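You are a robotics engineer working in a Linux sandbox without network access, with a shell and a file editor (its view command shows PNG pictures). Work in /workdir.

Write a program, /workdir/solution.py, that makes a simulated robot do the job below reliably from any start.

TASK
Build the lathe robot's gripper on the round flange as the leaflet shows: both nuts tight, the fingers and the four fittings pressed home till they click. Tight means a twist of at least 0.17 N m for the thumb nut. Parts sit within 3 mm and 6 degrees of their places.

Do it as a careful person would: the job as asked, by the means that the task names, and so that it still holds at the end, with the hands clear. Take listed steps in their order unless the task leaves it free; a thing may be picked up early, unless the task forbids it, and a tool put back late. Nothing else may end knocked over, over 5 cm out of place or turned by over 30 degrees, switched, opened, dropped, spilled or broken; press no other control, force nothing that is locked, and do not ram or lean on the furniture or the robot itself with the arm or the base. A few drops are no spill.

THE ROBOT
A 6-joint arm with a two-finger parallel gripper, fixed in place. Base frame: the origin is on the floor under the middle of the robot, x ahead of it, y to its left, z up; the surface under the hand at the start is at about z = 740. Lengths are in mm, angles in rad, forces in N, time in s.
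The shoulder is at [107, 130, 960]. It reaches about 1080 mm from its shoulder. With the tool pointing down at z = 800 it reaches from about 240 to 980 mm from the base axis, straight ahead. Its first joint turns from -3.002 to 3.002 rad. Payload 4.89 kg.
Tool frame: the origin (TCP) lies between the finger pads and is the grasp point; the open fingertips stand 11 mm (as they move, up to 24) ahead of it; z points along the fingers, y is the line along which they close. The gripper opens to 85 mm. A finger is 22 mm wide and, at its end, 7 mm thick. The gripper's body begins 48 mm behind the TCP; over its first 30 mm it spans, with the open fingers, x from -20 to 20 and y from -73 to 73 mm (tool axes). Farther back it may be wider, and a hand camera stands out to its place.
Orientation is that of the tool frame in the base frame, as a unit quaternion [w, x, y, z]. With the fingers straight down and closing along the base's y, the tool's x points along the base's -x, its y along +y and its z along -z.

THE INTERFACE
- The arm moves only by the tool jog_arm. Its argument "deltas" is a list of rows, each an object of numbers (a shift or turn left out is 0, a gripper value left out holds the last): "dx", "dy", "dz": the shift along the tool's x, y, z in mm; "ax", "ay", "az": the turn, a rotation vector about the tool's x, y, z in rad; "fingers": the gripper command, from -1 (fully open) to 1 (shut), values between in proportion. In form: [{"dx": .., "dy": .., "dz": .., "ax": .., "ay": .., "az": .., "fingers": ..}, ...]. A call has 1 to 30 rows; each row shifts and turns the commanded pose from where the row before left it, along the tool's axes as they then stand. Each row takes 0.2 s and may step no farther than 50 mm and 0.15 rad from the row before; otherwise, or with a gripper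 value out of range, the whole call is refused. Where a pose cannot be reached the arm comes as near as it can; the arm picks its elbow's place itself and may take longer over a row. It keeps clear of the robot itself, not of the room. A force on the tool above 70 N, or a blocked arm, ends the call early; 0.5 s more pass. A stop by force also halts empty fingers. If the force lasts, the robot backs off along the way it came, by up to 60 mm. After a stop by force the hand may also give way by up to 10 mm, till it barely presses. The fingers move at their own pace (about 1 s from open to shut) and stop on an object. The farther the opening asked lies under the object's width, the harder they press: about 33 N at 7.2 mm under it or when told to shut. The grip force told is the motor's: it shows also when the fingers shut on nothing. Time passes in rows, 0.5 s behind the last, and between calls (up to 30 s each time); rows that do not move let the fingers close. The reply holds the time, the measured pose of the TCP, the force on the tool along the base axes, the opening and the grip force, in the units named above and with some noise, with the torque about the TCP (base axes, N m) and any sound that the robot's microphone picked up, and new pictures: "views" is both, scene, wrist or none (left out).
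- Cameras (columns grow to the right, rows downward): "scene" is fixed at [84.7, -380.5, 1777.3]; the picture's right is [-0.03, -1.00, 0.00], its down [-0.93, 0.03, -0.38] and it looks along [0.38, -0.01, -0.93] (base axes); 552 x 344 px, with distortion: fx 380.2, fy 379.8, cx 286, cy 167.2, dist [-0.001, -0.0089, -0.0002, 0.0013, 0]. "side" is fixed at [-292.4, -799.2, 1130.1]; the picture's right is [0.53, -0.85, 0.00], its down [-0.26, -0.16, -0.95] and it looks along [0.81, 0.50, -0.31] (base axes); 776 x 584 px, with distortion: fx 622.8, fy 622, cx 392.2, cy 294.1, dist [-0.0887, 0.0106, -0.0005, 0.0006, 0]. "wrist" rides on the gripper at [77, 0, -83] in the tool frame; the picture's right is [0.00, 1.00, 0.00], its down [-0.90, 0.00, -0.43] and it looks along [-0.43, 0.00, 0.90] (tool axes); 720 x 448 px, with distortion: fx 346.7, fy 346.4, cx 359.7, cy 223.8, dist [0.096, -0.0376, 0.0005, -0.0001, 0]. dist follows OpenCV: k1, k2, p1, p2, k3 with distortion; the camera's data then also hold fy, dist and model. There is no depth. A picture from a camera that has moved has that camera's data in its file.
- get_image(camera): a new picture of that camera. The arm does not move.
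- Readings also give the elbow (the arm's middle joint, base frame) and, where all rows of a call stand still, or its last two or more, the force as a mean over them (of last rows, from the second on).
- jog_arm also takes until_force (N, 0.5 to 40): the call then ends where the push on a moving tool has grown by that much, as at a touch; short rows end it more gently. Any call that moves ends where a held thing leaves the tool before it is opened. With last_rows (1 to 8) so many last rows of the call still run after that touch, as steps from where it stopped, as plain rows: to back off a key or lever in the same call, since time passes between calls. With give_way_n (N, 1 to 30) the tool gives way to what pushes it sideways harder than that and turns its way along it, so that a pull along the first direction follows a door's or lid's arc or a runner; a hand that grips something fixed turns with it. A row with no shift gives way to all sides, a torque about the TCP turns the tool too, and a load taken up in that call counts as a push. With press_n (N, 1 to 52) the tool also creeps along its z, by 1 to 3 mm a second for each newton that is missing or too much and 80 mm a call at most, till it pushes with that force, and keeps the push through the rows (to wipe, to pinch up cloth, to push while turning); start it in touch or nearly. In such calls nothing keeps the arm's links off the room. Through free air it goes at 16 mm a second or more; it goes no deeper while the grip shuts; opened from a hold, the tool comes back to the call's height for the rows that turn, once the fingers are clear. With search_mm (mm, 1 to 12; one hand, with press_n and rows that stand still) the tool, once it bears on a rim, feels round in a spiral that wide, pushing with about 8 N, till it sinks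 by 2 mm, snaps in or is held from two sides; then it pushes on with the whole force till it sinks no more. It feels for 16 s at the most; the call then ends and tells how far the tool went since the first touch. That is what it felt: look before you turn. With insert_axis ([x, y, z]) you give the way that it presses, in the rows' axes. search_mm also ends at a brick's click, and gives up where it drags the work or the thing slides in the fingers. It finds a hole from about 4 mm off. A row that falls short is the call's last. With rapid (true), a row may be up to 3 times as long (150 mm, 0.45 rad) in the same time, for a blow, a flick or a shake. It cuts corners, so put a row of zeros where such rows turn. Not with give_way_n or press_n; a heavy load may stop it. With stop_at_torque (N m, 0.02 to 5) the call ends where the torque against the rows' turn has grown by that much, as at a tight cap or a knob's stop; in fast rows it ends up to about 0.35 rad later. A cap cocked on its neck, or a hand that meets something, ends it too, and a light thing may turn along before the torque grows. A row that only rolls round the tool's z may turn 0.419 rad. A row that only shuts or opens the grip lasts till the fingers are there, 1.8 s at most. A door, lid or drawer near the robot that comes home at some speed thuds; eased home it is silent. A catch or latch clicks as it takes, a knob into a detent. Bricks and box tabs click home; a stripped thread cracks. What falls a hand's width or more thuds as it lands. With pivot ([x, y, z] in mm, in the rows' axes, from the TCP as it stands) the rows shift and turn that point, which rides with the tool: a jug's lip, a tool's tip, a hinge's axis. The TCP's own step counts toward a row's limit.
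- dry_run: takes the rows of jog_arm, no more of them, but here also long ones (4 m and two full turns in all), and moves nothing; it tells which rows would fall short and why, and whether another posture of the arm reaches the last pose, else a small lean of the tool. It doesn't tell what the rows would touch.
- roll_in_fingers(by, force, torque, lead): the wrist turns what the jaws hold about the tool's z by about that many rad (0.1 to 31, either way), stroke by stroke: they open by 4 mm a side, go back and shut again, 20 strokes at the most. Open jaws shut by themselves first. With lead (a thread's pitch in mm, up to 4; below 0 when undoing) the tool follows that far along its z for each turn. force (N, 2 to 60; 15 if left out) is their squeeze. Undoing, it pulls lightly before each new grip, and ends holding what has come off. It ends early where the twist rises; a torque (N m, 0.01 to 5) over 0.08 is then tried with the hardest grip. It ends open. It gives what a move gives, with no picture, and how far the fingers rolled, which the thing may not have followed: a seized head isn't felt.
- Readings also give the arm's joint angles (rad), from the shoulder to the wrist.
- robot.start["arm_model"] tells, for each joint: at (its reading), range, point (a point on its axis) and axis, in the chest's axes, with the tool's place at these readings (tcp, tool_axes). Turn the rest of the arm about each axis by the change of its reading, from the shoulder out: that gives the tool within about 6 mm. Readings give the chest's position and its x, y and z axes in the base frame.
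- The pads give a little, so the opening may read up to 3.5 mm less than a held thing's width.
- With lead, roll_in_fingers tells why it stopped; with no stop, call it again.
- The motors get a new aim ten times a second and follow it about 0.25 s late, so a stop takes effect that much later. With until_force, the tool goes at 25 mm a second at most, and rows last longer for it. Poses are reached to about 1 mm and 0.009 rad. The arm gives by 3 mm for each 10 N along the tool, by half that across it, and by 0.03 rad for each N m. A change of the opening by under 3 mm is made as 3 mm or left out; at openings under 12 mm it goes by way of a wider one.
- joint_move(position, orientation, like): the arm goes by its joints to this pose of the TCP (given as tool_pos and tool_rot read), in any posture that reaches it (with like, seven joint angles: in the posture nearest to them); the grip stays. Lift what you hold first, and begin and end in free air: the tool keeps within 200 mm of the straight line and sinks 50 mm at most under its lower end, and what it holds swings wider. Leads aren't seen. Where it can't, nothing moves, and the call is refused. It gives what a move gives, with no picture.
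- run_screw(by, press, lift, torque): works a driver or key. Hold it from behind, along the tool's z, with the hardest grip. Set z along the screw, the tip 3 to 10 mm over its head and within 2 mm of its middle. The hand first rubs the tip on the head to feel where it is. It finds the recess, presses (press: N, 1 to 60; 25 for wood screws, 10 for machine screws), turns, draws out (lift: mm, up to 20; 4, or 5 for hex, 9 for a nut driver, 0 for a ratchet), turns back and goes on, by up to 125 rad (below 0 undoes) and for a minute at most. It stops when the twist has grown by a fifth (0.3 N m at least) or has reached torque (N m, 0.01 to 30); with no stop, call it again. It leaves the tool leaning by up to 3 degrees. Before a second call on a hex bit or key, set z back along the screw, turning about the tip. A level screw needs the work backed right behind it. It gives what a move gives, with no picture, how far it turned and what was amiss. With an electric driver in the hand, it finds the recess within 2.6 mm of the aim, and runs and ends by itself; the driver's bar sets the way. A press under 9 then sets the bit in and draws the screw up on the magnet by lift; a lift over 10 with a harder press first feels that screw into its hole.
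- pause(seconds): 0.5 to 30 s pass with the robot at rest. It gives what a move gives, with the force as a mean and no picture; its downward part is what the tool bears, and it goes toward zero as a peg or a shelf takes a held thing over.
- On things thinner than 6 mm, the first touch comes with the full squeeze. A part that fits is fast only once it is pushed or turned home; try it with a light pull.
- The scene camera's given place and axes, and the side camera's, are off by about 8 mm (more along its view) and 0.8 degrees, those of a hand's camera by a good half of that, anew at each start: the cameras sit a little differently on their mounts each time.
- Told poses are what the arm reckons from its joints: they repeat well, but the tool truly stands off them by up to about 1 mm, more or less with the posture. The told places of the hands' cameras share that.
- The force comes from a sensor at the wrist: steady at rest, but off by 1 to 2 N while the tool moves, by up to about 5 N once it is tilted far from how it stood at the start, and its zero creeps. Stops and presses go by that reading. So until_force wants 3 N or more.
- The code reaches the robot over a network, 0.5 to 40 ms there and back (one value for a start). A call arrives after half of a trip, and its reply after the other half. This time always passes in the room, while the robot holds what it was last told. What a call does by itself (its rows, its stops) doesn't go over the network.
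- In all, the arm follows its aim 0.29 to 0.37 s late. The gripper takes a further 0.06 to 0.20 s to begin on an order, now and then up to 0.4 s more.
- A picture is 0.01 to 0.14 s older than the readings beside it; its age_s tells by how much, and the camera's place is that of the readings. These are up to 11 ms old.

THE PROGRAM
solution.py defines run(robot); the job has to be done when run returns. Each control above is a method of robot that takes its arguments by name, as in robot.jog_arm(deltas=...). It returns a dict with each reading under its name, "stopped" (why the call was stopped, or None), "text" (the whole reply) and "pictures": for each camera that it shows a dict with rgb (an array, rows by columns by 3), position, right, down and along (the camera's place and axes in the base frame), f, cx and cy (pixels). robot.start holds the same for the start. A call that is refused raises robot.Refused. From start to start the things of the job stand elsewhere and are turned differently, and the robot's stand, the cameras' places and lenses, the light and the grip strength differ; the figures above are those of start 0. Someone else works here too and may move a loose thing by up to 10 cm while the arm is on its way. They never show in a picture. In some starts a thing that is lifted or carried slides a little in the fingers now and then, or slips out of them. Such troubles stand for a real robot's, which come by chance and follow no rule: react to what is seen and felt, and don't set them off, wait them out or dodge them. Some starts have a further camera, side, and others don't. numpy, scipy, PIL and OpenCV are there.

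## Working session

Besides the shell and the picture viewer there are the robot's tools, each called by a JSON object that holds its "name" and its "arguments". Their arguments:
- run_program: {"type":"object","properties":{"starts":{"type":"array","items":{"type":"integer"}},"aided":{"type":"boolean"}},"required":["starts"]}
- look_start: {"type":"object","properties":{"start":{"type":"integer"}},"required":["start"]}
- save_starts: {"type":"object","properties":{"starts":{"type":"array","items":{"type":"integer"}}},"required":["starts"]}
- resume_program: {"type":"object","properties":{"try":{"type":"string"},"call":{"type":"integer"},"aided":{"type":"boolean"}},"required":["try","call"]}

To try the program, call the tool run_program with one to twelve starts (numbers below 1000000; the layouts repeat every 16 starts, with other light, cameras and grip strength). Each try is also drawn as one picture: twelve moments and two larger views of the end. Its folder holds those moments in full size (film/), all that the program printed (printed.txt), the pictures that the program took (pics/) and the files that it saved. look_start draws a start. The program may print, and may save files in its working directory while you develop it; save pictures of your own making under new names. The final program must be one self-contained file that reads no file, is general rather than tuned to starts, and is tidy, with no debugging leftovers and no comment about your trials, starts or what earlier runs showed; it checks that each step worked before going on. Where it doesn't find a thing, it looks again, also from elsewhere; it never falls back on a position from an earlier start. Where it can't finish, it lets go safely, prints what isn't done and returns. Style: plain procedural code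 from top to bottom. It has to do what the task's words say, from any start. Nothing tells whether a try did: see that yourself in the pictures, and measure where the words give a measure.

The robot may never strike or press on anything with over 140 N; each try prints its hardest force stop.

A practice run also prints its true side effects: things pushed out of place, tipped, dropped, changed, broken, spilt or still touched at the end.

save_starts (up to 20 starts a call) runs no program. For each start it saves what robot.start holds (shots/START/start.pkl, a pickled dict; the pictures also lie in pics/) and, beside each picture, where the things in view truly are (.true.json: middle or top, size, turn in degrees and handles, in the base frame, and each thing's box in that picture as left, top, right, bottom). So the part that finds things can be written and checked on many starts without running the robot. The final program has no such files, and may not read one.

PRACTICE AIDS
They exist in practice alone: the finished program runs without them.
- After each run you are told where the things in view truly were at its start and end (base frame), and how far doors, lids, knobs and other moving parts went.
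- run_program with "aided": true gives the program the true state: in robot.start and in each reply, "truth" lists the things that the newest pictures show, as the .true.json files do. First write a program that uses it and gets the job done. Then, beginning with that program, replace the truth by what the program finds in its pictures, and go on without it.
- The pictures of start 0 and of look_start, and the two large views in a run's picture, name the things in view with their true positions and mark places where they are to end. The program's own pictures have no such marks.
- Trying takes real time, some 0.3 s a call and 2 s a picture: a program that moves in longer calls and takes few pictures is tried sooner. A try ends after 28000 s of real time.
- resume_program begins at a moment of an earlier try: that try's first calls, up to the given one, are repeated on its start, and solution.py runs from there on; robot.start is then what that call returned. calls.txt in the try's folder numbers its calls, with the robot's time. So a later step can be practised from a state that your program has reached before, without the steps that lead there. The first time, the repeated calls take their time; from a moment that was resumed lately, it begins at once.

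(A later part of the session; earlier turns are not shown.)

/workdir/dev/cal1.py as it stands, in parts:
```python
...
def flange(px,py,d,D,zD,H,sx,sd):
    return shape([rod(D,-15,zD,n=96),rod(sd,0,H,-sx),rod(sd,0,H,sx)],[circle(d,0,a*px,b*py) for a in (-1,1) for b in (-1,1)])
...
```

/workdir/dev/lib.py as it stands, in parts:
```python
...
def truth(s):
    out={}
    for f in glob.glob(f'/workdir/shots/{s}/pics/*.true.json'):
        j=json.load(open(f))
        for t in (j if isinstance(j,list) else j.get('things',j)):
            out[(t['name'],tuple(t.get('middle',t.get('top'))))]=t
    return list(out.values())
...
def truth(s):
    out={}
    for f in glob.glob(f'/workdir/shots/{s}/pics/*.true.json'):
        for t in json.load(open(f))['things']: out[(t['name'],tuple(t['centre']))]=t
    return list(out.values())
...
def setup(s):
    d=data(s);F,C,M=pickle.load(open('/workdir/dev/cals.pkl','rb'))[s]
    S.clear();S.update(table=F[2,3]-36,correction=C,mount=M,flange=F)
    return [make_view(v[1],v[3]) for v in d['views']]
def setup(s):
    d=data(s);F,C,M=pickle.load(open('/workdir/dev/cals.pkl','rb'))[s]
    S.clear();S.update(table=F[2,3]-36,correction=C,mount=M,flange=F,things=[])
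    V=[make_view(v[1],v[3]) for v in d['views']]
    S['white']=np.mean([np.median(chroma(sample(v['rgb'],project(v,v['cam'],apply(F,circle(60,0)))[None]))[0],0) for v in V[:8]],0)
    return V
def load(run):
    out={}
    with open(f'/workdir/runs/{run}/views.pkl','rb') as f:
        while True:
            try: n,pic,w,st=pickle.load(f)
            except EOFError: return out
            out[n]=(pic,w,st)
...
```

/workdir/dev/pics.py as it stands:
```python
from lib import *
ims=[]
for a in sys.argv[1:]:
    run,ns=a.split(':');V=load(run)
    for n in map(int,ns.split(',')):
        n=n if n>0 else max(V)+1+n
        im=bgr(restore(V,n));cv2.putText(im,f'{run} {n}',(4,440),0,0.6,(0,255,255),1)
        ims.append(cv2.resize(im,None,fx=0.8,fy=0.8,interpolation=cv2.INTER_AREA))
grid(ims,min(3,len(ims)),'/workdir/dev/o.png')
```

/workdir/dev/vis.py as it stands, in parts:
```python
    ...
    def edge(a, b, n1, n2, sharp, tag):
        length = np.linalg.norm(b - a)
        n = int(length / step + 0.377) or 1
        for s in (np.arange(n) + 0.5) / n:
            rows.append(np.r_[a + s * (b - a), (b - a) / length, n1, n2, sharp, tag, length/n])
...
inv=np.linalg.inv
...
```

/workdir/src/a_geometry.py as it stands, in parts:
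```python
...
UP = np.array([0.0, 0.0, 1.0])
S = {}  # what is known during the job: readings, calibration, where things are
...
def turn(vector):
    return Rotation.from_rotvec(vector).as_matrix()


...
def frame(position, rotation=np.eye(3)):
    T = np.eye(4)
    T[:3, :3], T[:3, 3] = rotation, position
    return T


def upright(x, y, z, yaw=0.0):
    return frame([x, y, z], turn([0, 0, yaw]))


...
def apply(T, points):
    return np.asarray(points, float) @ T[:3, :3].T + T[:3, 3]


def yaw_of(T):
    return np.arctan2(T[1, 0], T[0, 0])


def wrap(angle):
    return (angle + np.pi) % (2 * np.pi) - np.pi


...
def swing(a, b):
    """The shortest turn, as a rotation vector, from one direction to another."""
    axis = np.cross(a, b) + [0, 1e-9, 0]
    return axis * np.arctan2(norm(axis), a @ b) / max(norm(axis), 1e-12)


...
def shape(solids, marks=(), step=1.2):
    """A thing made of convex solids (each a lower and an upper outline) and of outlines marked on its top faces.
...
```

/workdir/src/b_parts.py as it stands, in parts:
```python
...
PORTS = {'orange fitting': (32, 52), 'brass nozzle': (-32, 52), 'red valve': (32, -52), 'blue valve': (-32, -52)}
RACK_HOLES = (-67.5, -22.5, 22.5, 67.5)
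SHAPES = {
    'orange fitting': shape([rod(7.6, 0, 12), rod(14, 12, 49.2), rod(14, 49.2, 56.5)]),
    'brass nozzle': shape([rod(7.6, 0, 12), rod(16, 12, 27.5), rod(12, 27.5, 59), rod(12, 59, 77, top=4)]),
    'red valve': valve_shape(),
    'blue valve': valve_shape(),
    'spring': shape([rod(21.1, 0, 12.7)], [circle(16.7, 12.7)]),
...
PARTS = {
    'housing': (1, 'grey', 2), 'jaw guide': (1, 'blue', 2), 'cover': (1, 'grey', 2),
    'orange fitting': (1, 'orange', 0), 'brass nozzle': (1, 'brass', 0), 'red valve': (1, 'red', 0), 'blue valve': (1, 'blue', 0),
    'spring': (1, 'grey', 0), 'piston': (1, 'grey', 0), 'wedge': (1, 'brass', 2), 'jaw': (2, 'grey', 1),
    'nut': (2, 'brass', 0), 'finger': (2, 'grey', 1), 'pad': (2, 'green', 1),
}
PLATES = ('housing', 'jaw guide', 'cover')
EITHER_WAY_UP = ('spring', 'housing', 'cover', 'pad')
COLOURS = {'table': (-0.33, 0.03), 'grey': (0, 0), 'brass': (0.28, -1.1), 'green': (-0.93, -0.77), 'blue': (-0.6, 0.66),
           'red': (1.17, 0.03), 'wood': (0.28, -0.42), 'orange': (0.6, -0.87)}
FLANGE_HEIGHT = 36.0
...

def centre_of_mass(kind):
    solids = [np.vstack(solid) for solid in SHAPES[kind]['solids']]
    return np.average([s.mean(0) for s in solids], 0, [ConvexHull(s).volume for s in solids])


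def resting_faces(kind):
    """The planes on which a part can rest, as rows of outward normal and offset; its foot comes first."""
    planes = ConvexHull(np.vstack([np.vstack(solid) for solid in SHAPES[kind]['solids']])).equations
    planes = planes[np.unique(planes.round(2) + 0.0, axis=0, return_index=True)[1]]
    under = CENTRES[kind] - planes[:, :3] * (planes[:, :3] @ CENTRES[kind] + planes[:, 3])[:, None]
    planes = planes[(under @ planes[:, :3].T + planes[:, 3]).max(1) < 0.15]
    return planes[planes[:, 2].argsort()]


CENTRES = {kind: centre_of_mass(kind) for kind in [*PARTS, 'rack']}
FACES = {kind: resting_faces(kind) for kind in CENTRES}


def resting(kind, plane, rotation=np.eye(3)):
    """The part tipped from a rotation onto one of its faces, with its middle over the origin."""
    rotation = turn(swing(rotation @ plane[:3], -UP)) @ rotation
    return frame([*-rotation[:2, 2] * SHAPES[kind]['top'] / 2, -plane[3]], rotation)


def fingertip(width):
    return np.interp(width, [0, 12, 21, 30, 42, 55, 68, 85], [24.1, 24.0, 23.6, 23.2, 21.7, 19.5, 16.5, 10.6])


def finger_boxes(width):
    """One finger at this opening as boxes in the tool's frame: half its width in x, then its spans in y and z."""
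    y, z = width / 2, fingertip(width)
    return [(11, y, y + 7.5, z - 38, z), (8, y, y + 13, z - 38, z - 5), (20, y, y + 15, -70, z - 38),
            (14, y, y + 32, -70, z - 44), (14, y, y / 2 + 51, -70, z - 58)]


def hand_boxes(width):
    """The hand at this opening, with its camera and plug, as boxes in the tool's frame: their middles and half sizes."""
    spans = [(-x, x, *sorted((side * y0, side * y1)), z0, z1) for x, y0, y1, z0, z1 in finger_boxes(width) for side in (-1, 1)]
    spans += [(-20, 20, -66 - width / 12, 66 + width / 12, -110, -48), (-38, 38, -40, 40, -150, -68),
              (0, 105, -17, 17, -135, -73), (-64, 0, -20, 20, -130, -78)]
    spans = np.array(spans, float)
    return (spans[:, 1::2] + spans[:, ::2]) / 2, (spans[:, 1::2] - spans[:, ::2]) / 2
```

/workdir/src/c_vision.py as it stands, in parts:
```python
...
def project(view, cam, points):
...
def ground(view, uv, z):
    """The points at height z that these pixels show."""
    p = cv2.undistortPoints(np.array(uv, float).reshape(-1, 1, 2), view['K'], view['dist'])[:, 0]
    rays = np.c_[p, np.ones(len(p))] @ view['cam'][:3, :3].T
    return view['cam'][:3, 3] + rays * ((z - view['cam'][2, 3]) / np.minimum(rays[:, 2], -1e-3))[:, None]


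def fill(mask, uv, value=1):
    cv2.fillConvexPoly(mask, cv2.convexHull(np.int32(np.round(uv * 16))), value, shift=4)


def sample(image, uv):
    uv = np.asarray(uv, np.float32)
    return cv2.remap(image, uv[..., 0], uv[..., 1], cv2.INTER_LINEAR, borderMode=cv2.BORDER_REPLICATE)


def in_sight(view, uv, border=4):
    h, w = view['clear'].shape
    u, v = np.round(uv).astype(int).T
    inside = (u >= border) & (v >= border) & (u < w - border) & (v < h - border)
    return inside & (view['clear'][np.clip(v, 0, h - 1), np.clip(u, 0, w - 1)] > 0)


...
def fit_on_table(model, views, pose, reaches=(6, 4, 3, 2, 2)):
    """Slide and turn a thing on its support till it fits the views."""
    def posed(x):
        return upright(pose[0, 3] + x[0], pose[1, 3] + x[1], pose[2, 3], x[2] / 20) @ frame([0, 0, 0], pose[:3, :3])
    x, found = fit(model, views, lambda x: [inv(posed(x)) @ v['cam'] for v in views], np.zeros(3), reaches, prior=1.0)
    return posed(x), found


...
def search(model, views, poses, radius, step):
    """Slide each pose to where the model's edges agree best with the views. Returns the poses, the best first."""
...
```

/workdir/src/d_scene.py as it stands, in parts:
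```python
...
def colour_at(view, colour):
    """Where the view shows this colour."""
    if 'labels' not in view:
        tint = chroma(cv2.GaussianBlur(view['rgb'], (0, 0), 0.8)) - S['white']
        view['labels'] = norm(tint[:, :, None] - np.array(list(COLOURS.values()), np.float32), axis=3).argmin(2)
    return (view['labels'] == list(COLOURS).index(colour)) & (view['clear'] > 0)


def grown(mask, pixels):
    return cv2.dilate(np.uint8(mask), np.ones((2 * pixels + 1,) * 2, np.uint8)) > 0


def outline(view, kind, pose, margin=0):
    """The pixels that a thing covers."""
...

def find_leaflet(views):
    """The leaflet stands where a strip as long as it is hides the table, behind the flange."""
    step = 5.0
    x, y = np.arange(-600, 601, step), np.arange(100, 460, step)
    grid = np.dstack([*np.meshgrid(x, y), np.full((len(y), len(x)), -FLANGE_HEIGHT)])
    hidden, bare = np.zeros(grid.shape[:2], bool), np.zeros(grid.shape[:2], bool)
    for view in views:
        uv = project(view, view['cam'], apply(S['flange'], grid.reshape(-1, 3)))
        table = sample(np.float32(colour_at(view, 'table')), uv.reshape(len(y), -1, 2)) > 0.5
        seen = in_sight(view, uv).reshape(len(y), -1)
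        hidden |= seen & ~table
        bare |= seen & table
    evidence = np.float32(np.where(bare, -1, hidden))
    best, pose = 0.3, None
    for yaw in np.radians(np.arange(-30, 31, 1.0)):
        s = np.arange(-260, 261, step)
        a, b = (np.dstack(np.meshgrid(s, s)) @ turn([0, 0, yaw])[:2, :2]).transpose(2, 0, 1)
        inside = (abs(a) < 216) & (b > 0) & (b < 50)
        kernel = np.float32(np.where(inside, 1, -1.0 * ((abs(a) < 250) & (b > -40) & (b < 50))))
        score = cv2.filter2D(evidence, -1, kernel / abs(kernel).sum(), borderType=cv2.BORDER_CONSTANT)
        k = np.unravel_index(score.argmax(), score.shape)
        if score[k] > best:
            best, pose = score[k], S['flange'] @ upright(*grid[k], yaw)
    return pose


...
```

View /workdir/runs/012_start0/film.png

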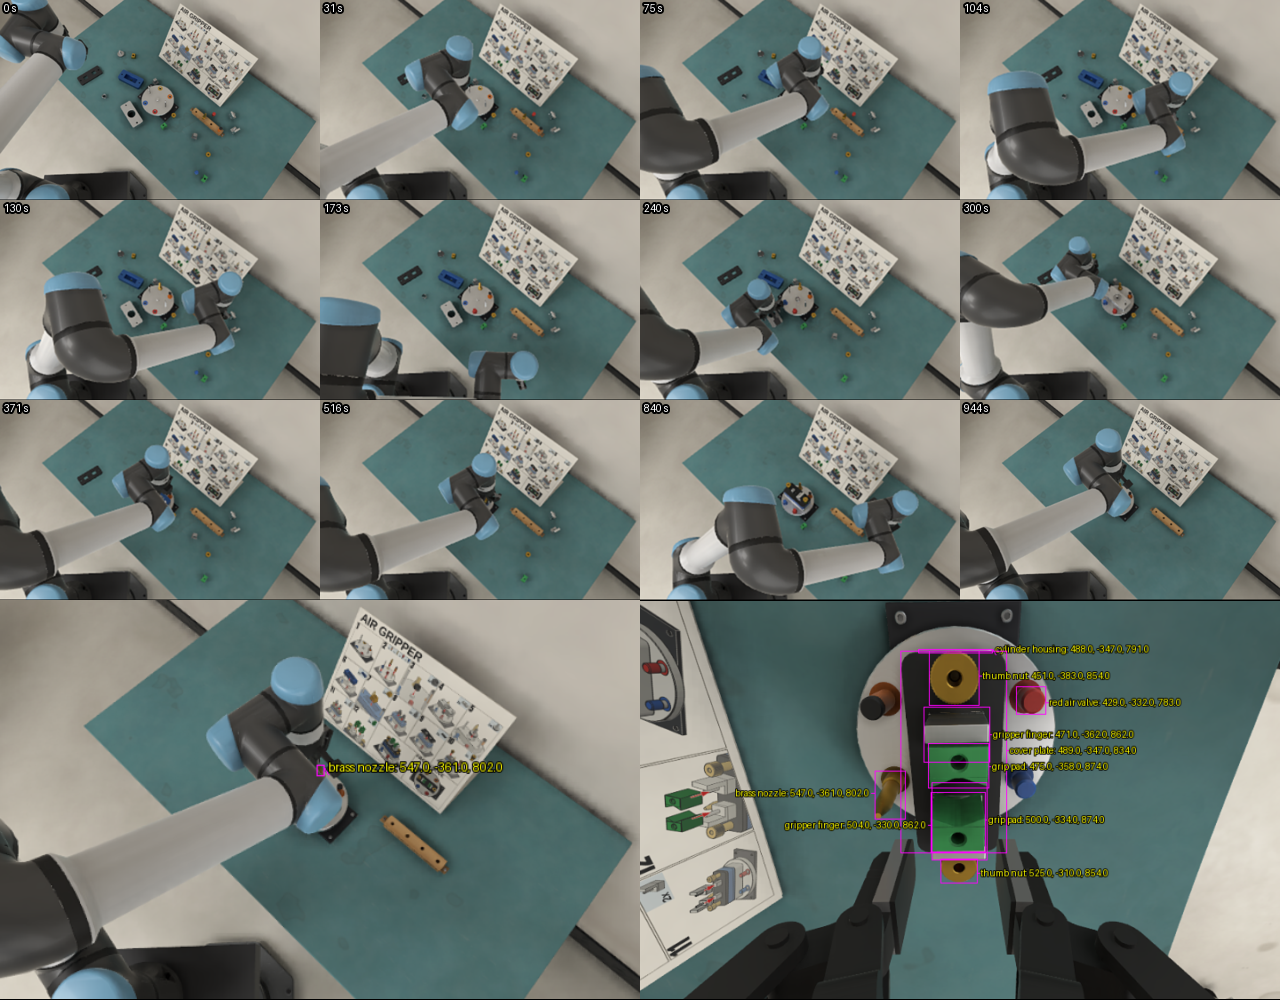

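```bash
cd /workdir && awk '/STEP nut/{f=1} f' runs/012_start0/log.txt | sed -n '18,40p;55,75p' | cut -c1-520; awk '/STEP finger/{f=1} f' runs/012_start0/log.txt | sed -n '20,36p' | cut -c1-300; tail -40 runs/012_start0/log.txt | cut -c1-200
```

```text
  # hand nut 78 [107.21  -3.45 -35.77] 135.3 found 0.66 [0.71 0.76 0.   0.   0.   0.01]
    446.0 [ 409.4 -419.   814.2] [0.2, -0.2, 0.0] 21.6  
    447.4 [ 409.4 -418.7  920.9] [0.4, -0.5, -1.2] 21.6  
    451.7 [ 450.7 -383.6  920.7] [-0.7, -0.1, -0.9] 21.2  
photo 79
  # hand nut 79 [ 51.98   0.05 100.15] 0.1 found 0.75 [-0.63 -0.15  0.82  0.    0.18 -0.04]
  # flange flange 79 [-0.17  0.09  0.  ] 0.1 found 0.67 [-0.17  0.09] 0.1
    452.6 [ 450.5 -383.7  898.9] [-0.1, 0.3, -0.7] 21.2  
    453.4 [ 449.7 -383.5  898.6] [0.2, 0.5, -1.2] 21.2  
miss [-0.09 -0.08]
    454.8 [ 450.6 -383.5  887.9] [0.8, 0.1, 0.7] 21.2 stopped in row 1: the force on the tool changed by as much a 
foot 5.9 [0.11 0.8 ]
    516.5 [ 450.6 -383.1  886.1] [0.1, 0.2, -0.4] 32.4  fingers rolled: 17.453 | strokes: 7
rolled 4.11 [-0.05, 0.04, 0.02]
    576.4 [ 450.6 -382.8  884.3] [0.5, -0.4, -0.1] 32.4  fingers rolled: 15.708 | strokes: 6
rolled 2.31 [0.04, 0.11, 0.03]
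    610.9 [ 450.5 -383.   883.9] [0.7, -0.3, 0.3] 32.8 the twist at the wrist rose to the torque asked for fingers rolled: 4.904 | strokes: 4
rolled 1.91 [0.02, 0.13, 0.03]
    611.7 [ 450.5 -383.   883.9] [0.7, -0.5, 0.2] 29.6  
    612.5 [ 450.5 -382.9  916. ] [0.5, -0.4, -0.4] 29.6  
photo 80
  # done nut 80 [52.  0. 62.] 0.0 found 0.0
STEP nut
photo 83
  # hand nut 83 [337.57 -35.08 -35.67] 135.0 found 0.61 [ 0.12  0.69  0.    0.    0.   -0.03]
    627.0 [ 223.1 -559.5  814.6] [0.5, -0.1, -0.7] 21.2  
    628.7 [ 223.  -559.3  942.3] [-0.4, 0.3, 0.2] 21.2  
    632.2 [ 523.4 -308.5  941.3] [0.4, -0.5, -0.4] 21.2  
    633.8 [ 523.4 -308.9  921.1] [0.4, 0.4, -0.3] 21.2  
photo 84
  # hand nut 84 [-51.73  -1.03 100.84] 105.1 found 0.69 [-0.41 -0.18  0.44  0.    0.17 -0.03]
  # flange flange 84 [ 0.16 -0.06  0.  ] 0.1 found 0.75 [ 0.16 -0.06] 0.07
    634.8 [ 523.6 -308.8  899.7] [-0.7, -0.4, 0.1] 21.2  
miss [0.27 0.16]
    636.2 [ 524.5 -309.   888.2] [-0.2, -0.3, 1.1] 21.2 stopped in row 1: the force on the tool changed by as much a 
foot 5.9 [0.57 1.03]
    696.9 [ 524.9 -309.8  887.1] [0.3, 0.5, -0.4] 32.4  fingers rolled: 17.104 | strokes: 6
rolled 4.8 [-0.08, 0.1, 0.02]
    757.3 [ 524.2 -310.   884.6] [0.5, 0.6, 0.0] 32.4  fingers rolled: 15.708 | strokes: 6
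rolled 2.3 [-0.1, 0.13, 0.02]
    791.9 [ 524.3 -309.8  884.1] [0.7, 0.4, -0.2] 32.8 the twist at the wrist rose to the torque asked for fingers rolled: 4.904 | strokes: 4
rolled 1.8 [-0.07, 0.16, 0.02]
    793.4 [ 524.3 -309.7  884. ] [0.7, 0.6, -0.2] 29.6  
    794.2 [ 524.1 -309.7  916. ] [0.2, 0.6, 0.0] 29.6  
    811.6 [ 399.6 -696.3  800. ] [-0.3, 0.9, -0.8] 28.0  
    813.1 [ 400.1 -695.3  928.2] [0.4, 0.1, -0.3] 28.0  
    817.0 [ 469.6 -362.9  928.1] [0.3, 0.2, -0.3] 28.0  
    817.8 [ 469.6 -362.9  907.6] [0.3, 0.1, -0.3] 28.0  
photo 89
  # hand finger 89 [ 23.53  -0.73 102.55] -0.4 found 0.82 [ 0.1   0.   -0.1   0.   -0.52  0.36]
  # flange flange 89 [ 0.01 -0.03  0.  ] -0.1 found 0.56 [ 0.01 -0.03] -0.12
    818.7 [ 469.5 -362.8  885.5] [0.3, 1.4, -0.3] 28.0  
    819.5 [ 470.7 -362.9  887.2] [0.4, 0.8, -0.5] 28.0  
miss [-0.32  0.25]
    821.2 [ 470.6 -363.4  869.2] [0.3, 1.0, 0.9] 28.0 stopped in row 1: the force on the tool changed by as much a 
foot 0.5 [0.14 0.03]
    823.8 [ 470.3 -363.3  868. ] [-3.7, 6.1, 28.4] 28.0  heard: snap
pressed -0.7 [ 0.56 -0.69]
    824.6 [ 470.5 -362.5  868. ] [-0.3, -0.3, 0.1] 28.0  
relaxed -0.7 [-0.42  0.74] [ 0.42 -0.   -0.1 ]
    826.3 [ 470.3 -362.3  867.9] [0.1, 0.1, 0.1] 36.0  
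    903.0 [ 124.2 -524.5  845.4] [0.0, 0.1, 0.7] 45.2  
    905.0 [ 121.5 -538.8  845.2] [0.6, 0.3, -0.9] 45.2  
    905.8 [ 121.3 -538.9  821.1] [0.2, 0.1, 0.3] 45.2  
photo 102
  # last pad 102 [ 387.46 -122.65  -36.  ] 5.5 found 0.56
    907.5 [ 121.3 -538.1  845.1] [0.9, 0.8, 0.1] 45.2  
    909.6 [ 124.7 -524.9  845. ] [0.2, 0.5, 0.3] 45.2  
photo 103
  # first pad 103 [ 387.61 -122.76  -36.  ] 5.4 found 0.56
    910.9 [ 124.7 -525.   845. ] [0.3, 0.5, 0.2] 45.2  
    913.0 [ 128.3 -530.3  845.6] [0.3, 0.9, 0.0] 45.2  
    913.8 [ 128.4 -530.   820.7] [-0.2, 0.2, 0.5] 45.2  
photo 104
  # last pad 104 [ 387.28 -122.56  -36.  ] 5.9 found 0.52
    915.7 [ 128.3 -530.1  821. ] [0.1, -0.2, 0.3] 38.4  
    916.5 [ 128.2 -530.7  800.2] [0.1, 0.8, -0.4] 38.4  
    917.3 [ 128.2 -530.7  799.1] [0.6, 0.7, 0.3] 38.4  
    919.0 [ 128.2 -530.3  772.6] [0.2, 0.3, 0.0] 38.4  
    919.8 [ 128.2 -530.3  772.7] [0.2, 0.5, 0.4] 38.4  
    921.0 [ 128.2 -530.3  772.7] [0.4, 0.6, 0.7] 24.8  
photo 105
  # hand pad 105 [ 387.27 -124.41  -35.53] 6.1 found 0.46 [ 0.15 -0.77  0.    0.    0.   -0.24]
    921.9 [ 128.3 -530.2  802.6] [0.5, 0.6, -0.2] 24.8  
    923.4 [ 129.2 -530.4  944.4] [0.4, 0.7, -0.5] 24.8  
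    928.6 [ 497.7 -334.3  943.2] [0.8, 0.5, 0.7] 24.8  
photo 106
  # hand pad 106 [-19.8    0.58 133.94] 178.2 found 0.46 [-1.03 -0.15  0.74  0.   -0.17  1.51]
  # flange flange 106 [-0.31  0.    0.  ] 0.0 found 0.69 [-0.31  0.  ] 0.01
    929.6 [ 497.1 -334.7  921.3] [0.0, -0.4, -0.1] 24.8  
    930.4 [ 497.  -334.6  922.2] [1.0, -0.5, 0.0] 24.8  
miss [0.13 0.27]
    931.9 [ 497.3 -334.7  911.2] [0.2, 0.1, 0.3] 24.8 stopped in row 1: the force on the tool changed by as much a 
foot 19.5 [0.01 0.03]
    942.0 [ 499.  -337.   891.4] [-1.0, 0.0, -0.1] 24.8 stopped in row 10: it sank and bears again, or is held from  the tool went since the first touch: [1.3, -2.1, 0.3]
searched -0.33 [ 0.38 -2.83]
    943.2 [ 499.9 -337.   891.4] [-0.4, 0.0, 0.4] 34.4  
    944.2 [ 499.4 -336.6  933.7] [1.0, -0.2, -0.1] 34.4  
photo 107
  # done pad 107 [-17.6   0.   83. ] 180.0 found 0.0
END 944.2 real 835
```

```bash
cd /workdir && python - <<'E'
import pickle
d=pickle.load(open('shots/16/start.pkl','rb'))
print({k:(v if k not in('pictures','text') else '..') for k,v in d.items()})
for s in (0,1,5,16,33,50,67,100,1001,20002,333333):
    try:
        d=pickle.load(open(f'shots/{s}/start.pkl','rb'))
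    except Exception as e: print(s,e); continue
    print(s,d['tool_pos'],d['tool_rot'],[ (k,v['position'].round() if hasattr(v['position'],'round') else v['position']) for k,v in d['pictures'].items()],d['arm_model']['joints'][0] if 'joints' in d['arm_model'] else '')
E
```

```text
{'stopped': None, 'text': '..', 't': 0.0, 'tool_pos': [522.0, -341.2, 1049.1], 'tool_rot': [0.0, 0.0, 1.0, 0.0], 'wrist_force': [0.0, 0.0, 0.0], 'torque': [0.0, 0.0, 0.0], 'grip_width': 85.1, 'grip_force': 0.0, 'joint angles': [-0.873, 0.18, 0.0, 1.614, 1.794, 1.571, -0.871], 'elbow': [114.1, -54.2, 1378.0], 'chest position': [-0.1, -0.0, 960.0], 'chest axes': [[1.0, 0.0, 0.0], [0.0, 1.0, 0.0], [0.0, 0.0, 1.0]], 'pictures': '..', 'arm_model': {'at': [-0.87179, 0.18029, 0.0, 1.61408, 1.79437, 1.57097, -0.87179], 'range': [[-2.96706, 2.96706], [-1.65806, 1.95477], [0.0, 0.0], [0.03491, 2.86234], [-1.15192, 4.76475], [-2.96706, 2.96706], [-3.05433, 3.05433]], 'point': [[60.0, 0.0, 0.0], [165.6, 88.8, 0.0], [165.6, 88.8, 0.0], [114.4, -53.9, 418.1], [360.3, -346.5, 331.1], [457.6, -264.8, 331.1], [521.9, -341.3, 231.1]], 'axis': [[0.0, 0.0, 1.0], [0.7655, 0.6434, 0.0], [0.0, 0.0, 0.0], [0.7655, 0.6434, 0.0], [-0.7655, -0.6434, 0.0], [-0.6434, 0.7655, 0.0001], [-0.0001, 0.0, -1.0]], 'slides': [False, False, False, False, False, False, False], 'tcp': [521.9, -341.3, 89.1], 'tool_axes': [[-1.0, 0.0001, 0.0001], [0.0001, 1.0, 0.0], [-0.0001, 0.0, -1.0]]}}
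0 [559.1, -37.1, 1052.3] [-0.001, 0.001, 1.0, 0.0] [('scene', array([  85., -380., 1777.])), ('wrist', array([ 482.,  -36., 1135.])), ('side', array([-292., -799., 1130.]))] 
1 [544.0, -134.3, 1105.8] [0.001, 0.0, 1.0, -0.001] [('scene', array([ 478., -432., 1866.])), ('wrist', array([ 467., -134., 1188.])), ('side', array([ 808.,  457., 1315.]))] 
5 [429.9, -117.1, 1042.0] [0.0, -0.001, 1.0, -0.001] [('scene', array([ 561., -256., 1856.])), ('wrist', array([ 353., -117., 1125.])), ('side', array([-348., -751., 1084.]))] 
16 [522.0, -341.2, 1049.1] [0.0, 0.0, 1.0, 0.0] [('scene', array([ 712., -396., 2156.])), ('wrist', array([ 444., -341., 1132.])), ('side', array([ 855.,  474., 1203.]))] 
33 [240.5, -473.6, 1083.9] [0.0, 0.0, 1.0, 0.0] [('scene', array([ 478.,  144., 2128.])), ('wrist', array([ 164., -473., 1167.])), ('side', array([ 900.,  423., 1297.]))] 
50 [205.4, -483.7, 1030.1] [0.0, 0.0, 1.0, 0.0] [('scene', array([ 357., -177., 1842.])), ('wrist', array([ 128., -484., 1113.])), ('side', array([ 856.,  416., 1252.]))] 
67 [577.1, 59.9, 1046.7] [0.0, 0.0, 1.0, 0.0] [('scene', array([ 183.,  -71., 2223.])), ('wrist', array([ 500.,   60., 1130.])), ('side', array([-236., -805., 1290.]))] 
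100 [230.6, -438.9, 1084.6] [0.0, 0.0, 1.0, 0.0] [('scene', array([ 326., -209., 2176.])), ('wrist', array([ 154., -438., 1166.])), ('side', array([-166., -757., 1092.]))] 
1001 [371.3, -261.8, 1108.3] [0.0, -0.001, 1.0, 0.0] [('scene', array([ 519., -524., 1904.])), ('wrist', array([ 295., -262., 1191.])), ('side', array([ 820.,  496., 1116.]))] 
20002 [528.0, -278.8, 1085.8] [0.0, 0.001, 1.0, 0.0] [('scene', array([ 676., -686., 1834.])), ('wrist', array([ 452., -278., 1169.])), ('side', array([ -479., -1148.,  1288.]))] 
333333 [182.6, -529.8, 1118.2] [0.0, 0.0, 1.0, 0.0] [('scene', array([ 267.,  -46., 1810.])), ('wrist', array([ 106., -530., 1201.])), ('side', array([-441., -478., 1128.]))] 
```

```bash
cd /workdir
python - <<'E'
import re
p='/workdir/src/b_parts.py'
t=open(p).read()
old=t[t.index("def resting_faces(kind):"):t.index("def fingertip(width):")]
new='''def resting_faces(kind):
    """The planes on which a part can come to rest, as rows of outward normal and offset; its foot comes first."""
    solids = [np.vstack(solid) for solid in SHAPES[kind]['solids']]
    centre = np.average([s.mean(0) for s in solids], 0, [ConvexHull(s).volume for s in solids])
    planes = ConvexHull(np.vstack(solids)).equations
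    planes = planes[np.unique(planes.round(2) + 0.0, axis=0, return_index=True)[1]]
    heights = -planes[:, :3] @ centre - planes[:, 3]
    under = centre + planes[:, :3] * heights[:, None]
    steady = ((under @ planes[:, :3].T + planes[:, 3]).max(1) < 0.15) & (heights < 2 * heights.min() + 5)
    planes = planes[steady | (planes[:, 2] < -0.999)]
    return planes[planes[:, 2].argsort()]


def resting(kind, plane, rotation=np.eye(3)):
    """The part tipped from a rotation onto one of its faces, with its middle over the origin."""
    rotation = turn(swing(rotation @ plane[:3], -UP)) @ rotation
    return frame([*-rotation[:2, 2] * SHAPES[kind]['top'] / 2, -plane[3]], rotation)


def fallen_rests(kind):
    """The ways of lying on the table that look different from each other and from standing."""
    rests, looks = [], []
    for plane in resting_faces(kind):
        x, y, z = plane[:3]
        look = [(0, 0), (x, y), (abs(x), abs(y))][PARTS[kind][2]] + (z,)
        if kind in EITHER_WAY_UP:
            look = look[0], abs(look[1]), abs(z)
        if all(norm(np.subtract(look, other)) > 0.08 for other in looks):
            looks.append(look)
            rests.append(resting(kind, plane))
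    return rests[1:]


FALLEN = {kind: fallen_rests(kind) for kind in PARTS}


'''
t=t.replace(old,new)
t=t.replace('''def centre_of_mass(kind):
    solids = [np.vstack(solid) for solid in SHAPES[kind]['solids']]
    return np.average([s.mean(0) for s in solids], 0, [ConvexHull(s).volume for s in solids])


''','')
open(p,'w').write(t)
E
cd dev && python - <<'E'
from lib import *
for k in PARTS:
    print(k,len(resting_faces(k)),[ (r[2,:3].round(2).tolist(),round(r[2,3],1)) for r in FALLEN[k]])
E
```

```text
housing 4 [([-0.0, 1.0, 0.0], np.float64(28.0))]
jaw guide 4 [([-0.0, 1.0, 0.0], np.float64(28.0)), ([-0.0, 0.0, -1.0], np.float64(23.6))]
cover 2 []
orange fitting 25 [([1.0, 0.0, 0.0], np.float64(7.0))]
brass nozzle 25 [([0.5, 0.86, -0.06], np.float64(9.7))]
red valve 26 [([1.0, 0.0, 0.0], np.float64(8.0)), ([-0.0, 0.0, -1.0], np.float64(38.8))]
blue valve 26 [([1.0, 0.0, 0.0], np.float64(8.0)), ([-0.0, 0.0, -1.0], np.float64(38.8))]
spring 26 [([1.0, 0.0, 0.0], np.float64(10.5))]
piston 49 [([1.0, 0.0, 0.0], np.float64(17.7)), ([0.63, -0.63, -0.45], np.float64(20.1))]
wedge 6 [([-0.0, 1.0, 0.0], np.float64(12.0)), ([0.98, 0.0, -0.22], np.float64(11.7)), ([-0.0, 0.0, -1.0], np.float64(15.7))]
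jaw 10 [([0.97, 0.0, 0.25], np.float64(7.5)), ([-0.0, -1.0, 0.0], np.float64(12.0)), ([-0.0, 1.0, 0.0], np.float64(12.0)), ([-1.0, 0.0, 0.0], np.float64(12.3)), ([-0.99, 0.0, -0.12], np.float64(14.3)), ([-0.0, -0.99, -0.16], np.float64(14.6)), ([-0.0, 0.99, -0.16], np.float64(14.6)), ([0.96, 0.0, -0.29], np.float64(16.4)), ([-0.0, 0.0, -1.0], np.float64(41.5))]
nut 50 [([0.69, -0.69, 0.21], np.float64(6.6)), ([0.5, -0.87, -0.0], np.float64(11.0)), ([-0.0, 0.0, -1.0], np.float64(32.1))]
finger 6 [([1.0, 0.0, 0.0], np.float64(12.0)), ([-0.0, 1.0, 0.0], np.float64(14.0)), ([-0.0, -1.0, 0.0], np.float64(14.0)), ([-1.0, 0.0, 0.0], np.float64(12.0)), ([0.97, 0.0, -0.25], np.float64(16.6))]
pad 6 [([1.0, 0.0, 0.0], np.float64(9.3)), ([-0.0, 1.0, 0.0], np.float64(13.0)), ([-1.0, 0.0, 0.0], np.float64(9.0))]
```

```bash
cd /workdir/dev && python pics.py 012_start0:96,97,101,102,103,104
```

```text
(no output)
```

View /workdir/dev/o.png

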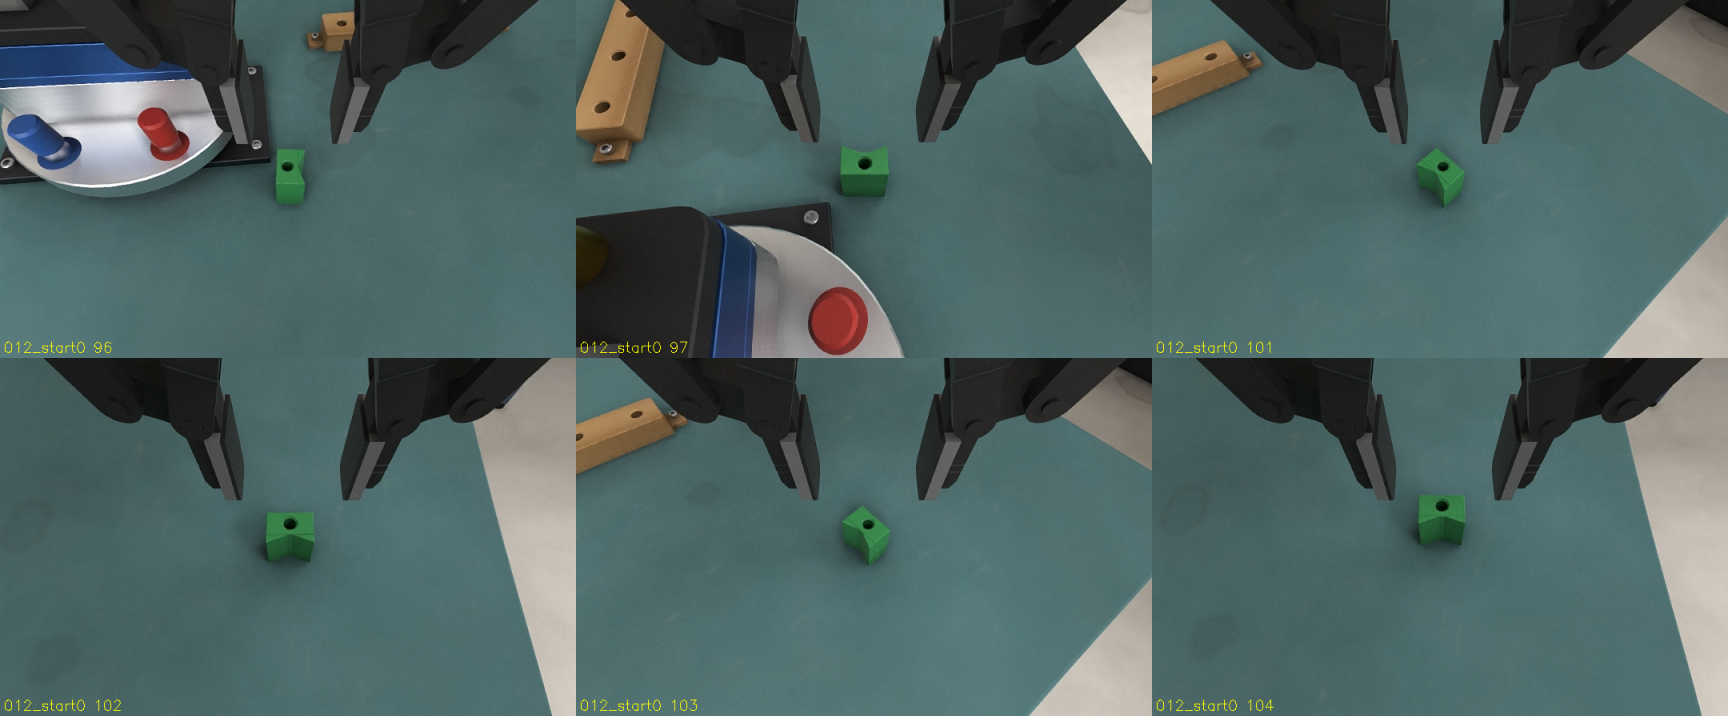

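```bash
cd /workdir && python - <<'E'
p='/workdir/src/d_scene.py'
t=open(p).read()
head=t[:t.index("def find_leaflet(views):")]
head=head.replace("np.array(list(COLOURS.values()), np.float32), axis=3).argmin(2)","np.array(list(COLOURS.values()), np.float32), axis=3).argmin(2).astype(np.uint8)")
new='''def bare_table(views, x, y):
    """Over a grid in the flange's frame: its points, where some view shows bare table, and where only something else."""
    grid = np.dstack([*np.meshgrid(x, y), np.full((len(y), len(x)), -FLANGE_HEIGHT)])
    seen, bare = np.zeros(grid.shape[:2], bool), np.zeros(grid.shape[:2], bool)
    for view in views:
        uv = project(view, view['cam'], apply(S['flange'], grid.reshape(-1, 3)))
        inside = in_sight(view, uv).reshape(len(y), -1)
        seen |= inside
        bare |= inside & (sample(np.float32(colour_at(view, 'table')), uv.reshape(len(y), -1, 2)) > 0.5)
    return grid, bare, seen & ~bare


def find_leaflet(views):
    """The leaflet stands where a strip as long as it is hides the table, behind the flange."""
    step = 5.0
    grid, bare, hidden = bare_table(views, np.arange(-600, 601, step), np.arange(100, 460, step))
    evidence = np.float32(hidden) - bare
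    best, pose = 0.3, None
    for yaw in np.radians(np.arange(-30, 31, 1.0)):
        s = np.arange(-260, 261, step)
        a, b = (np.dstack(np.meshgrid(s, s)) @ turn([0, 0, yaw])[:2, :2]).transpose(2, 0, 1)
        inside = (abs(a) < 216) & (b > 0) & (b < 50)
        kernel = np.float32(np.where(inside, 1, -1.0 * ((abs(a) < 250) & (b > -40) & (b < 50))))
        score = cv2.filter2D(evidence, -1, kernel / abs(kernel).sum(), borderType=cv2.BORDER_CONSTANT)
        k = np.unravel_index(score.argmax(), score.shape)
        if score[k] > best:
            best, pose = score[k], S['flange'] @ upright(*grid[k], yaw)
    return pose


def inner_table(views):
    """Points of the table top that lie well inside its edge."""
    grid, bare, _ = bare_table(views, np.arange(-600, 601, 20.0), np.arange(-400, 401, 20.0))
    top = np.zeros(bare.shape, np.uint8)
    fill(top, np.argwhere(cv2.erode(np.uint8(bare), np.ones((3, 3), np.uint8)))[:, ::-1])
    return apply(S['flange'], grid[cv2.erode(top, np.ones((5, 5), np.uint8), borderValue=0) > 0])


def middle_of(thing):
    return apply(thing['pose'], [0, 0, SHAPES[thing['kind']]['top'] / 2])


def cloud_of(kind, pose):
    return apply(pose, SHAPES[kind]['cloud'])


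def loose(kind=None):
    return [t for t in S['things'] if not t.get('fixed') and kind in (None, t['kind'])]


def nearest(kind, point, within=np.inf):
    things = [t for t in loose(kind) if norm((middle_of(t) - point)[:2]) < within]
    return min(things, key=lambda t: norm((middle_of(t) - point)[:2]), default=None)


def forget(thing):
    S['things'] = [t for t in S['things'] if t is not thing]


def shown(view, kind, pose):
    """The share of a thing that lies in the view, clear of the fingers."""
    return in_sight(view, project(view, view['cam'], cloud_of(kind, pose)[::3])).mean()


def tinted(view, kind, pose, colour):
    """The share of a thing's outline that the view shows in this colour."""
    mask = outline(view, kind, pose) & (view['clear'] > 0)
    return colour_at(view, colour)[mask].sum() / (mask.sum() + 1)


def patches(view, colour):
    """The patches of a colour that lie on the table and belong to no known thing: their masks, middles (pixels) and areas (mm2)."""
    free = colour_at(view, colour)
    for thing in S['things']:
        key = thing['kind'], thing['pose'].tobytes()
        if key not in view:
            view[key] = np.packbits(outline(view, thing['kind'], thing['pose'], 8 if thing['kind'] == 'leaflet' else 3))
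        free = free & (np.unpackbits(view[key], count=free.size).reshape(free.shape) == 0)
    free = cv2.morphologyEx(np.uint8(free), cv2.MORPH_OPEN, np.ones((4, 4), np.uint8))
    count, labels, _, middles = cv2.connectedComponentsWithStats(np.uint8(grown(free, 3)))
    for i in range(1, count):
        mask = (labels == i) & (free > 0)
        sight = ground(view, middles[i], S['table'] + 15)[0] - view['cam'][:3, 3]
        area = mask.sum() * ((sight @ view['cam'][:3, 2]) / view['K'][0, 0]) ** 2
        if 60 < area < 14000 and norm(sight) < 520 and colour_at(view, 'table')[grown(mask, 6) & ~grown(mask, 4)].mean() > 0.25:
            yield mask, middles[i], area


def cut_off(view, mask):
    rim = grown(mask, 3)
    return bool((view['clear'][rim] == 0).any() or rim[[0, -1]].any() or rim[:, [0, -1]].any())


def explain(views, view, mask, middle, kind, rest):
    """How well a patch is explained by a thing that rests in a given way: a mark from 0 to 1, and the thing's pose."""
    cloud, colour = cloud_of(kind, rest), PARTS[kind][1] if kind in PARTS else 'wood'
    length, height = np.ptp(cloud[:, :2], axis=0).max(), cloud[:, 2].max()
    alike = 1 if abs(rest[2, 2]) < 0.99 else PARTS[kind][2] if kind in PARTS else 2
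    spot = ground(view, middle, S['table'] + 0.65 * height)[0]
    yaws = np.linspace(0, 2 * np.pi / alike, int(np.clip(0.75 * length, 24, 60) / alike), endpoint=False) if alike else [0]
    tries = [upright(*spot[:2], S['table'], yaw) @ rest for yaw in yaws]
    others = [v for v in views if v is not view and shown(v, kind, tries[0]) > 0.9 and tinted(v, kind, tries[0], colour) > 0.1]
    chosen = [view] + sorted(others, key=lambda v: norm(v['cam'][:3, 3] - spot))[:2]
    large, results = length > 100, []
    for pose in search(SHAPES[kind], chosen, tries, *((36, 3) if large else (14, 1.4)))[:1 if large else 4]:
        pose, found = fit_on_table(SHAPES[kind], chosen, pose, (6, 4, 3, 2) if large else (3, 2, 2))
        inside = outline(view, kind, pose)
        mark = found * grown(inside, 1)[mask].mean() * min(1, 4 * mask.sum() / (inside.sum() + 1))
        results.append((mark * min(1, max(shown(v, kind, pose) for v in chosen) / 0.7), pose))
    return max(results, key=lambda r: r[0])


def identify(views, view, mask, middle, kinds, thorough):
    """The thing, of these kinds, that explains a patch best. Standing things, and kinds that are still missing, are preferred."""
    things = []
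    for fallen in (False, True):
        for kind in kinds:
            surplus = sum(t['kind'] == kind for t in S['things']) >= (PARTS[kind][0] if kind in PARTS else 1)
            for rest in FALLEN.get(kind, []) if fallen else [np.eye(4)]:
                mark, pose = explain(views, view, mask, middle, kind, rest)
                things.append(dict(kind=kind, pose=pose, mark=mark - 0.04 * fallen - 0.06 * surplus, fixed=kind == 'rack'))
        best = max(things, key=lambda t: t['mark'])
        if best['mark'] > (0.68 if thorough else 0.5):
            break
    S.setdefault('ranks', []).append(sorted(things, key=lambda t: -t['mark'])[:3])  #DEV
    return best


def take_stock(views, target=None):
    """Add to the known things whatever lies unexplained in these views; what lies near the target gets most care."""
    for large in (True, False):
        for colour in list(COLOURS)[1:]:
            kinds = [k for k in PARTS if PARTS[k][1] == colour and (k in PLATES) == large] + ['rack'] * (large and colour == 'wood')
            kinds = [k for k in kinds if sum(t['kind'] == k and t.get('fixed', False) for t in S['things']) < PARTS.get(k, [1])[0]]
            tried = []
            while kinds:
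                todo = [(cut_off(view, mask), -area, i, mask, middle) for i, view in enumerate(views)
                        for mask, middle, area in patches(view, colour)
                        if (area > 2000 if large else area < 2400) and (i, *middle.round()) not in tried]
                if not todo:
                    break
                _, _, i, mask, middle = min(todo, key=lambda p: p[:3])
                tried.append((i, *middle.round()))
                thorough = target is not None and norm(ground(views[i], middle, target[2])[0] - target) < 40
                thing = identify(views, views[i], mask, middle, kinds, thorough)
                if thing['mark'] > 0.33:
                    S['things'].append(thing)
    look_in_rack(views)


def look_in_rack(views):
    """Find out which hole of the rack holds each fitting that is still missing."""
    for rack in [t['pose'] for t in S['things'] if t['kind'] == 'rack']:
        for kind in set(PORTS) - {t['kind'] for t in S['things']}:
            results = []
            for pose in (rack @ frame([x, 0, 5]) for x in RACK_HOLES):
                chosen = [v for v in views if shown(v, kind, pose) > 0.9 and tinted(v, kind, pose, PARTS[kind][1]) > 0.02]
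                results.append((fit_on_table(SHAPES[kind], chosen, pose, (2, 2))[1], pose))
            mark, pose = max(results, key=lambda r: r[0])
            if mark > 0.42:
                S['things'].append(dict(kind=kind, pose=pose, mark=mark))


def review(views, target=None):
    """Bring the known things up to date with the last of these views. The target is identified anew in any case."""
    view, doubted = views[-1], []
    for thing in loose():
        kind, pose = thing['kind'], thing['pose']
        if thing is target or (shown(view, kind, pose) > 0.9 and norm(pose[:3, 3] - view['cam'][:3, 3]) < 450
                               and fit_on_table(SHAPES[kind], [view], pose, (4, 2))[1] < 0.3):
            doubted.append(thing)
            forget(thing)
    take_stock(views, target and middle_of(target))
    for thing in doubted:
        if thing is not target and not nearest(None, middle_of(thing), 20):
            if tinted(view, thing['kind'], thing['pose'], 'table') < (0.8 if PARTS[thing['kind']][1] == 'grey' else 0.6):
                S['things'].append(thing)
'''
open(p,'w').write(head+new)
E
cat > dev/t7.py <<'E'
from lib import *
np.set_printoptions(legacy="1.25")
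NM={'coil spring':'spring','cylinder housing':'housing','brass wedge':'wedge','cover plate':'cover','sliding jaw':'jaw','grip pad':'pad','gripper finger':'finger','thumb nut':'nut','red air valve':'red valve'}
for s in map(int,sys.argv[1:]):
    V=setup(s);F=S['flange'];t=time.time()
    L=find_leaflet(V);L0=find_leaflet(V[:8])
    S['things']=[dict(kind='flange',pose=F,fixed=True),dict(kind='leaflet',pose=L,fixed=True)]
    take_stock(V[:1]+V[8:])
    S['spots']=inner_table(V)
    q=apply(inv(F),S['spots'])
    print('start',s,round(time.time()-t,1),'s',len(S['things']),(inv(F)@L)[:2,3].round(),None if L0 is None else ((inv(F)@L0)[:2,3].round(),round(np.degrees(yaw_of(L0)-yaw_of(L)))),q.min(0)[:2].round(),q.max(0)[:2].round())
    T=truth(s);used=set()
    for th in S['things'][2:]:
        kind,pose,mark=th['kind'],th['pose'],th['mark']
        k=min(range(len(T)),key=lambda k:norm(np.array(T[k]['centre'][:2])-pose[:2,3]));tt=T[k]
        d=norm(np.array(tt['centre'][:2])-pose[:2,3]);nm=NM.get(tt['name'],tt['name'])
        sym=PARTS.get(kind,(0,0,0))[2];dy=np.degrees(wrap((yaw_of(pose)-np.radians(tt['yaw']))*sym))/max(sym,1)
        ok=((d<3 and nm==kind and abs(dy)<5) or (d>15 and kind in('blue valve','rack','orange fitting'))) and pose[2,2]>0.99
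        if ok and d<3: used.add(k)
        if not ok or mark<0.45: print('  ','ok ' if ok else 'BAD',kind,round(mark,2),pose[2,:3].round(1),(nm,round(d,1),round(dy)),(inv(F)@pose)[:2,3].round())
    m=[T[k]['name'] for k in range(len(T)) if k not in used]
    if m: print('   missing',m)
    pickle.dump({k:v for k,v in S.items() if k!='ranks'},open(f'state{s}.pkl','wb'))
E
cd dev; export OMP_NUM_THREADS=1 OPENBLAS_NUM_THREADS=1; (python t7.py 0 1 2 3 4 5 6 7 > a.txt 2>&1 &) ; python t7.py 8 9 10 11 12 13 14 15 > b.txt 2>&1; sleep 15; cat a.txt b.txt
```

```text
start 0 8.4 s 21 [ 25. 190.] (array([ 30., 195.]), -1) [-560. -200.] [560. 360.]
   ok  orange fitting 0.4 [0. 0. 1.] ('finger', 66.8, 0) [313.  87.]
start 1 6.8 s 20 [-30. 200.] (array([-35., 200.]), -1) [-560. -180.] [560. 360.]
   ok  wedge 0.38 [0. 0. 1.] ('wedge', 0.6, 2) [-363. -105.]
start 2 7.8 s 21 [-55. 195.] (array([-60., 195.]), 0) [-560. -200.] [560. 280.]
   ok  orange fitting 0.37 [0. 0. 1.] ('brass nozzle', 89.6, 0) [307.  90.]
start 3 6.3 s 20 [ 25. 210.] (array([ 30., 210.]), 0) [-560. -180.] [560. 360.]
start 4 10.2 s 20 [-45. 205.] (array([-45., 205.]), 0) [-560. -200.] [560. 240.]
   ok  brass nozzle 0.45 [0. 0. 1.] ('brass nozzle', 0.9, 0) [218.  85.]
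   missing ['grip pad']
start 5 5.9 s 20 [-70. 200.] (array([-70., 200.]), 0) [-560. -200.] [560. 360.]
start 6 8.7 s 20 [ 40. 210.] (array([ 40., 210.]), 0) [-560. -180.] [560. 340.]
   missing ['piston']
start 7 7.1 s 20 [ 15. 200.] (array([ 25., 200.]), 0) [-560. -200.] [560. 360.]
start 8 8.3 s 21 [-25. 210.] (array([-30., 210.]), 0) [-560. -200.] [560. 300.]
   ok  orange fitting 0.43 [0. 0. 1.] ('nut', 72.8, 0) [313.  87.]
start 9 9.5 s 20 [-55. 185.] (array([-60., 185.]), -1) [-560. -200.] [560. 360.]
   BAD spring 0.4 [1. 0. 0.] ('jaw', 12.6, 0) [478. -31.]
   missing ['sliding jaw']
start 10 7.3 s 20 [ 25. 215.] (array([ 25., 215.]), 0) [-560. -200.] [560. 340.]
start 11 8.0 s 20 [  0. 200.] (array([  5., 200.]), 0) [-560. -200.] [560. 360.]
start 12 9.7 s 22 [ 90. 220.] (array([ 90., 220.]), 0) [-560. -200.] [560. 360.]
   BAD spring 0.4 [1. 0. 0.] ('nut', 78.3, 0) [332.  99.]
start 13 8.6 s 21 [ 20. 185.] (array([ 15., 185.]), 0) [-560. -200.] [560. 360.]
   BAD spring 0.36 [1. 0. 0.] ('nut', 113.2, 0) [342.  88.]
   ok  orange fitting 0.34 [0. 0. 1.] ('nut', 86.3, 0) [307.  90.]
   missing ['brass wedge']
start 14 6.6 s 20 [ 55. 165.] (array([ 60., 165.]), 0) [-560. -200.] [560. 360.]
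start 15 5.6 s 21 [ 45. 205.] (array([ 45., 205.]), 0) [-560. -200.] [560. 340.]
```

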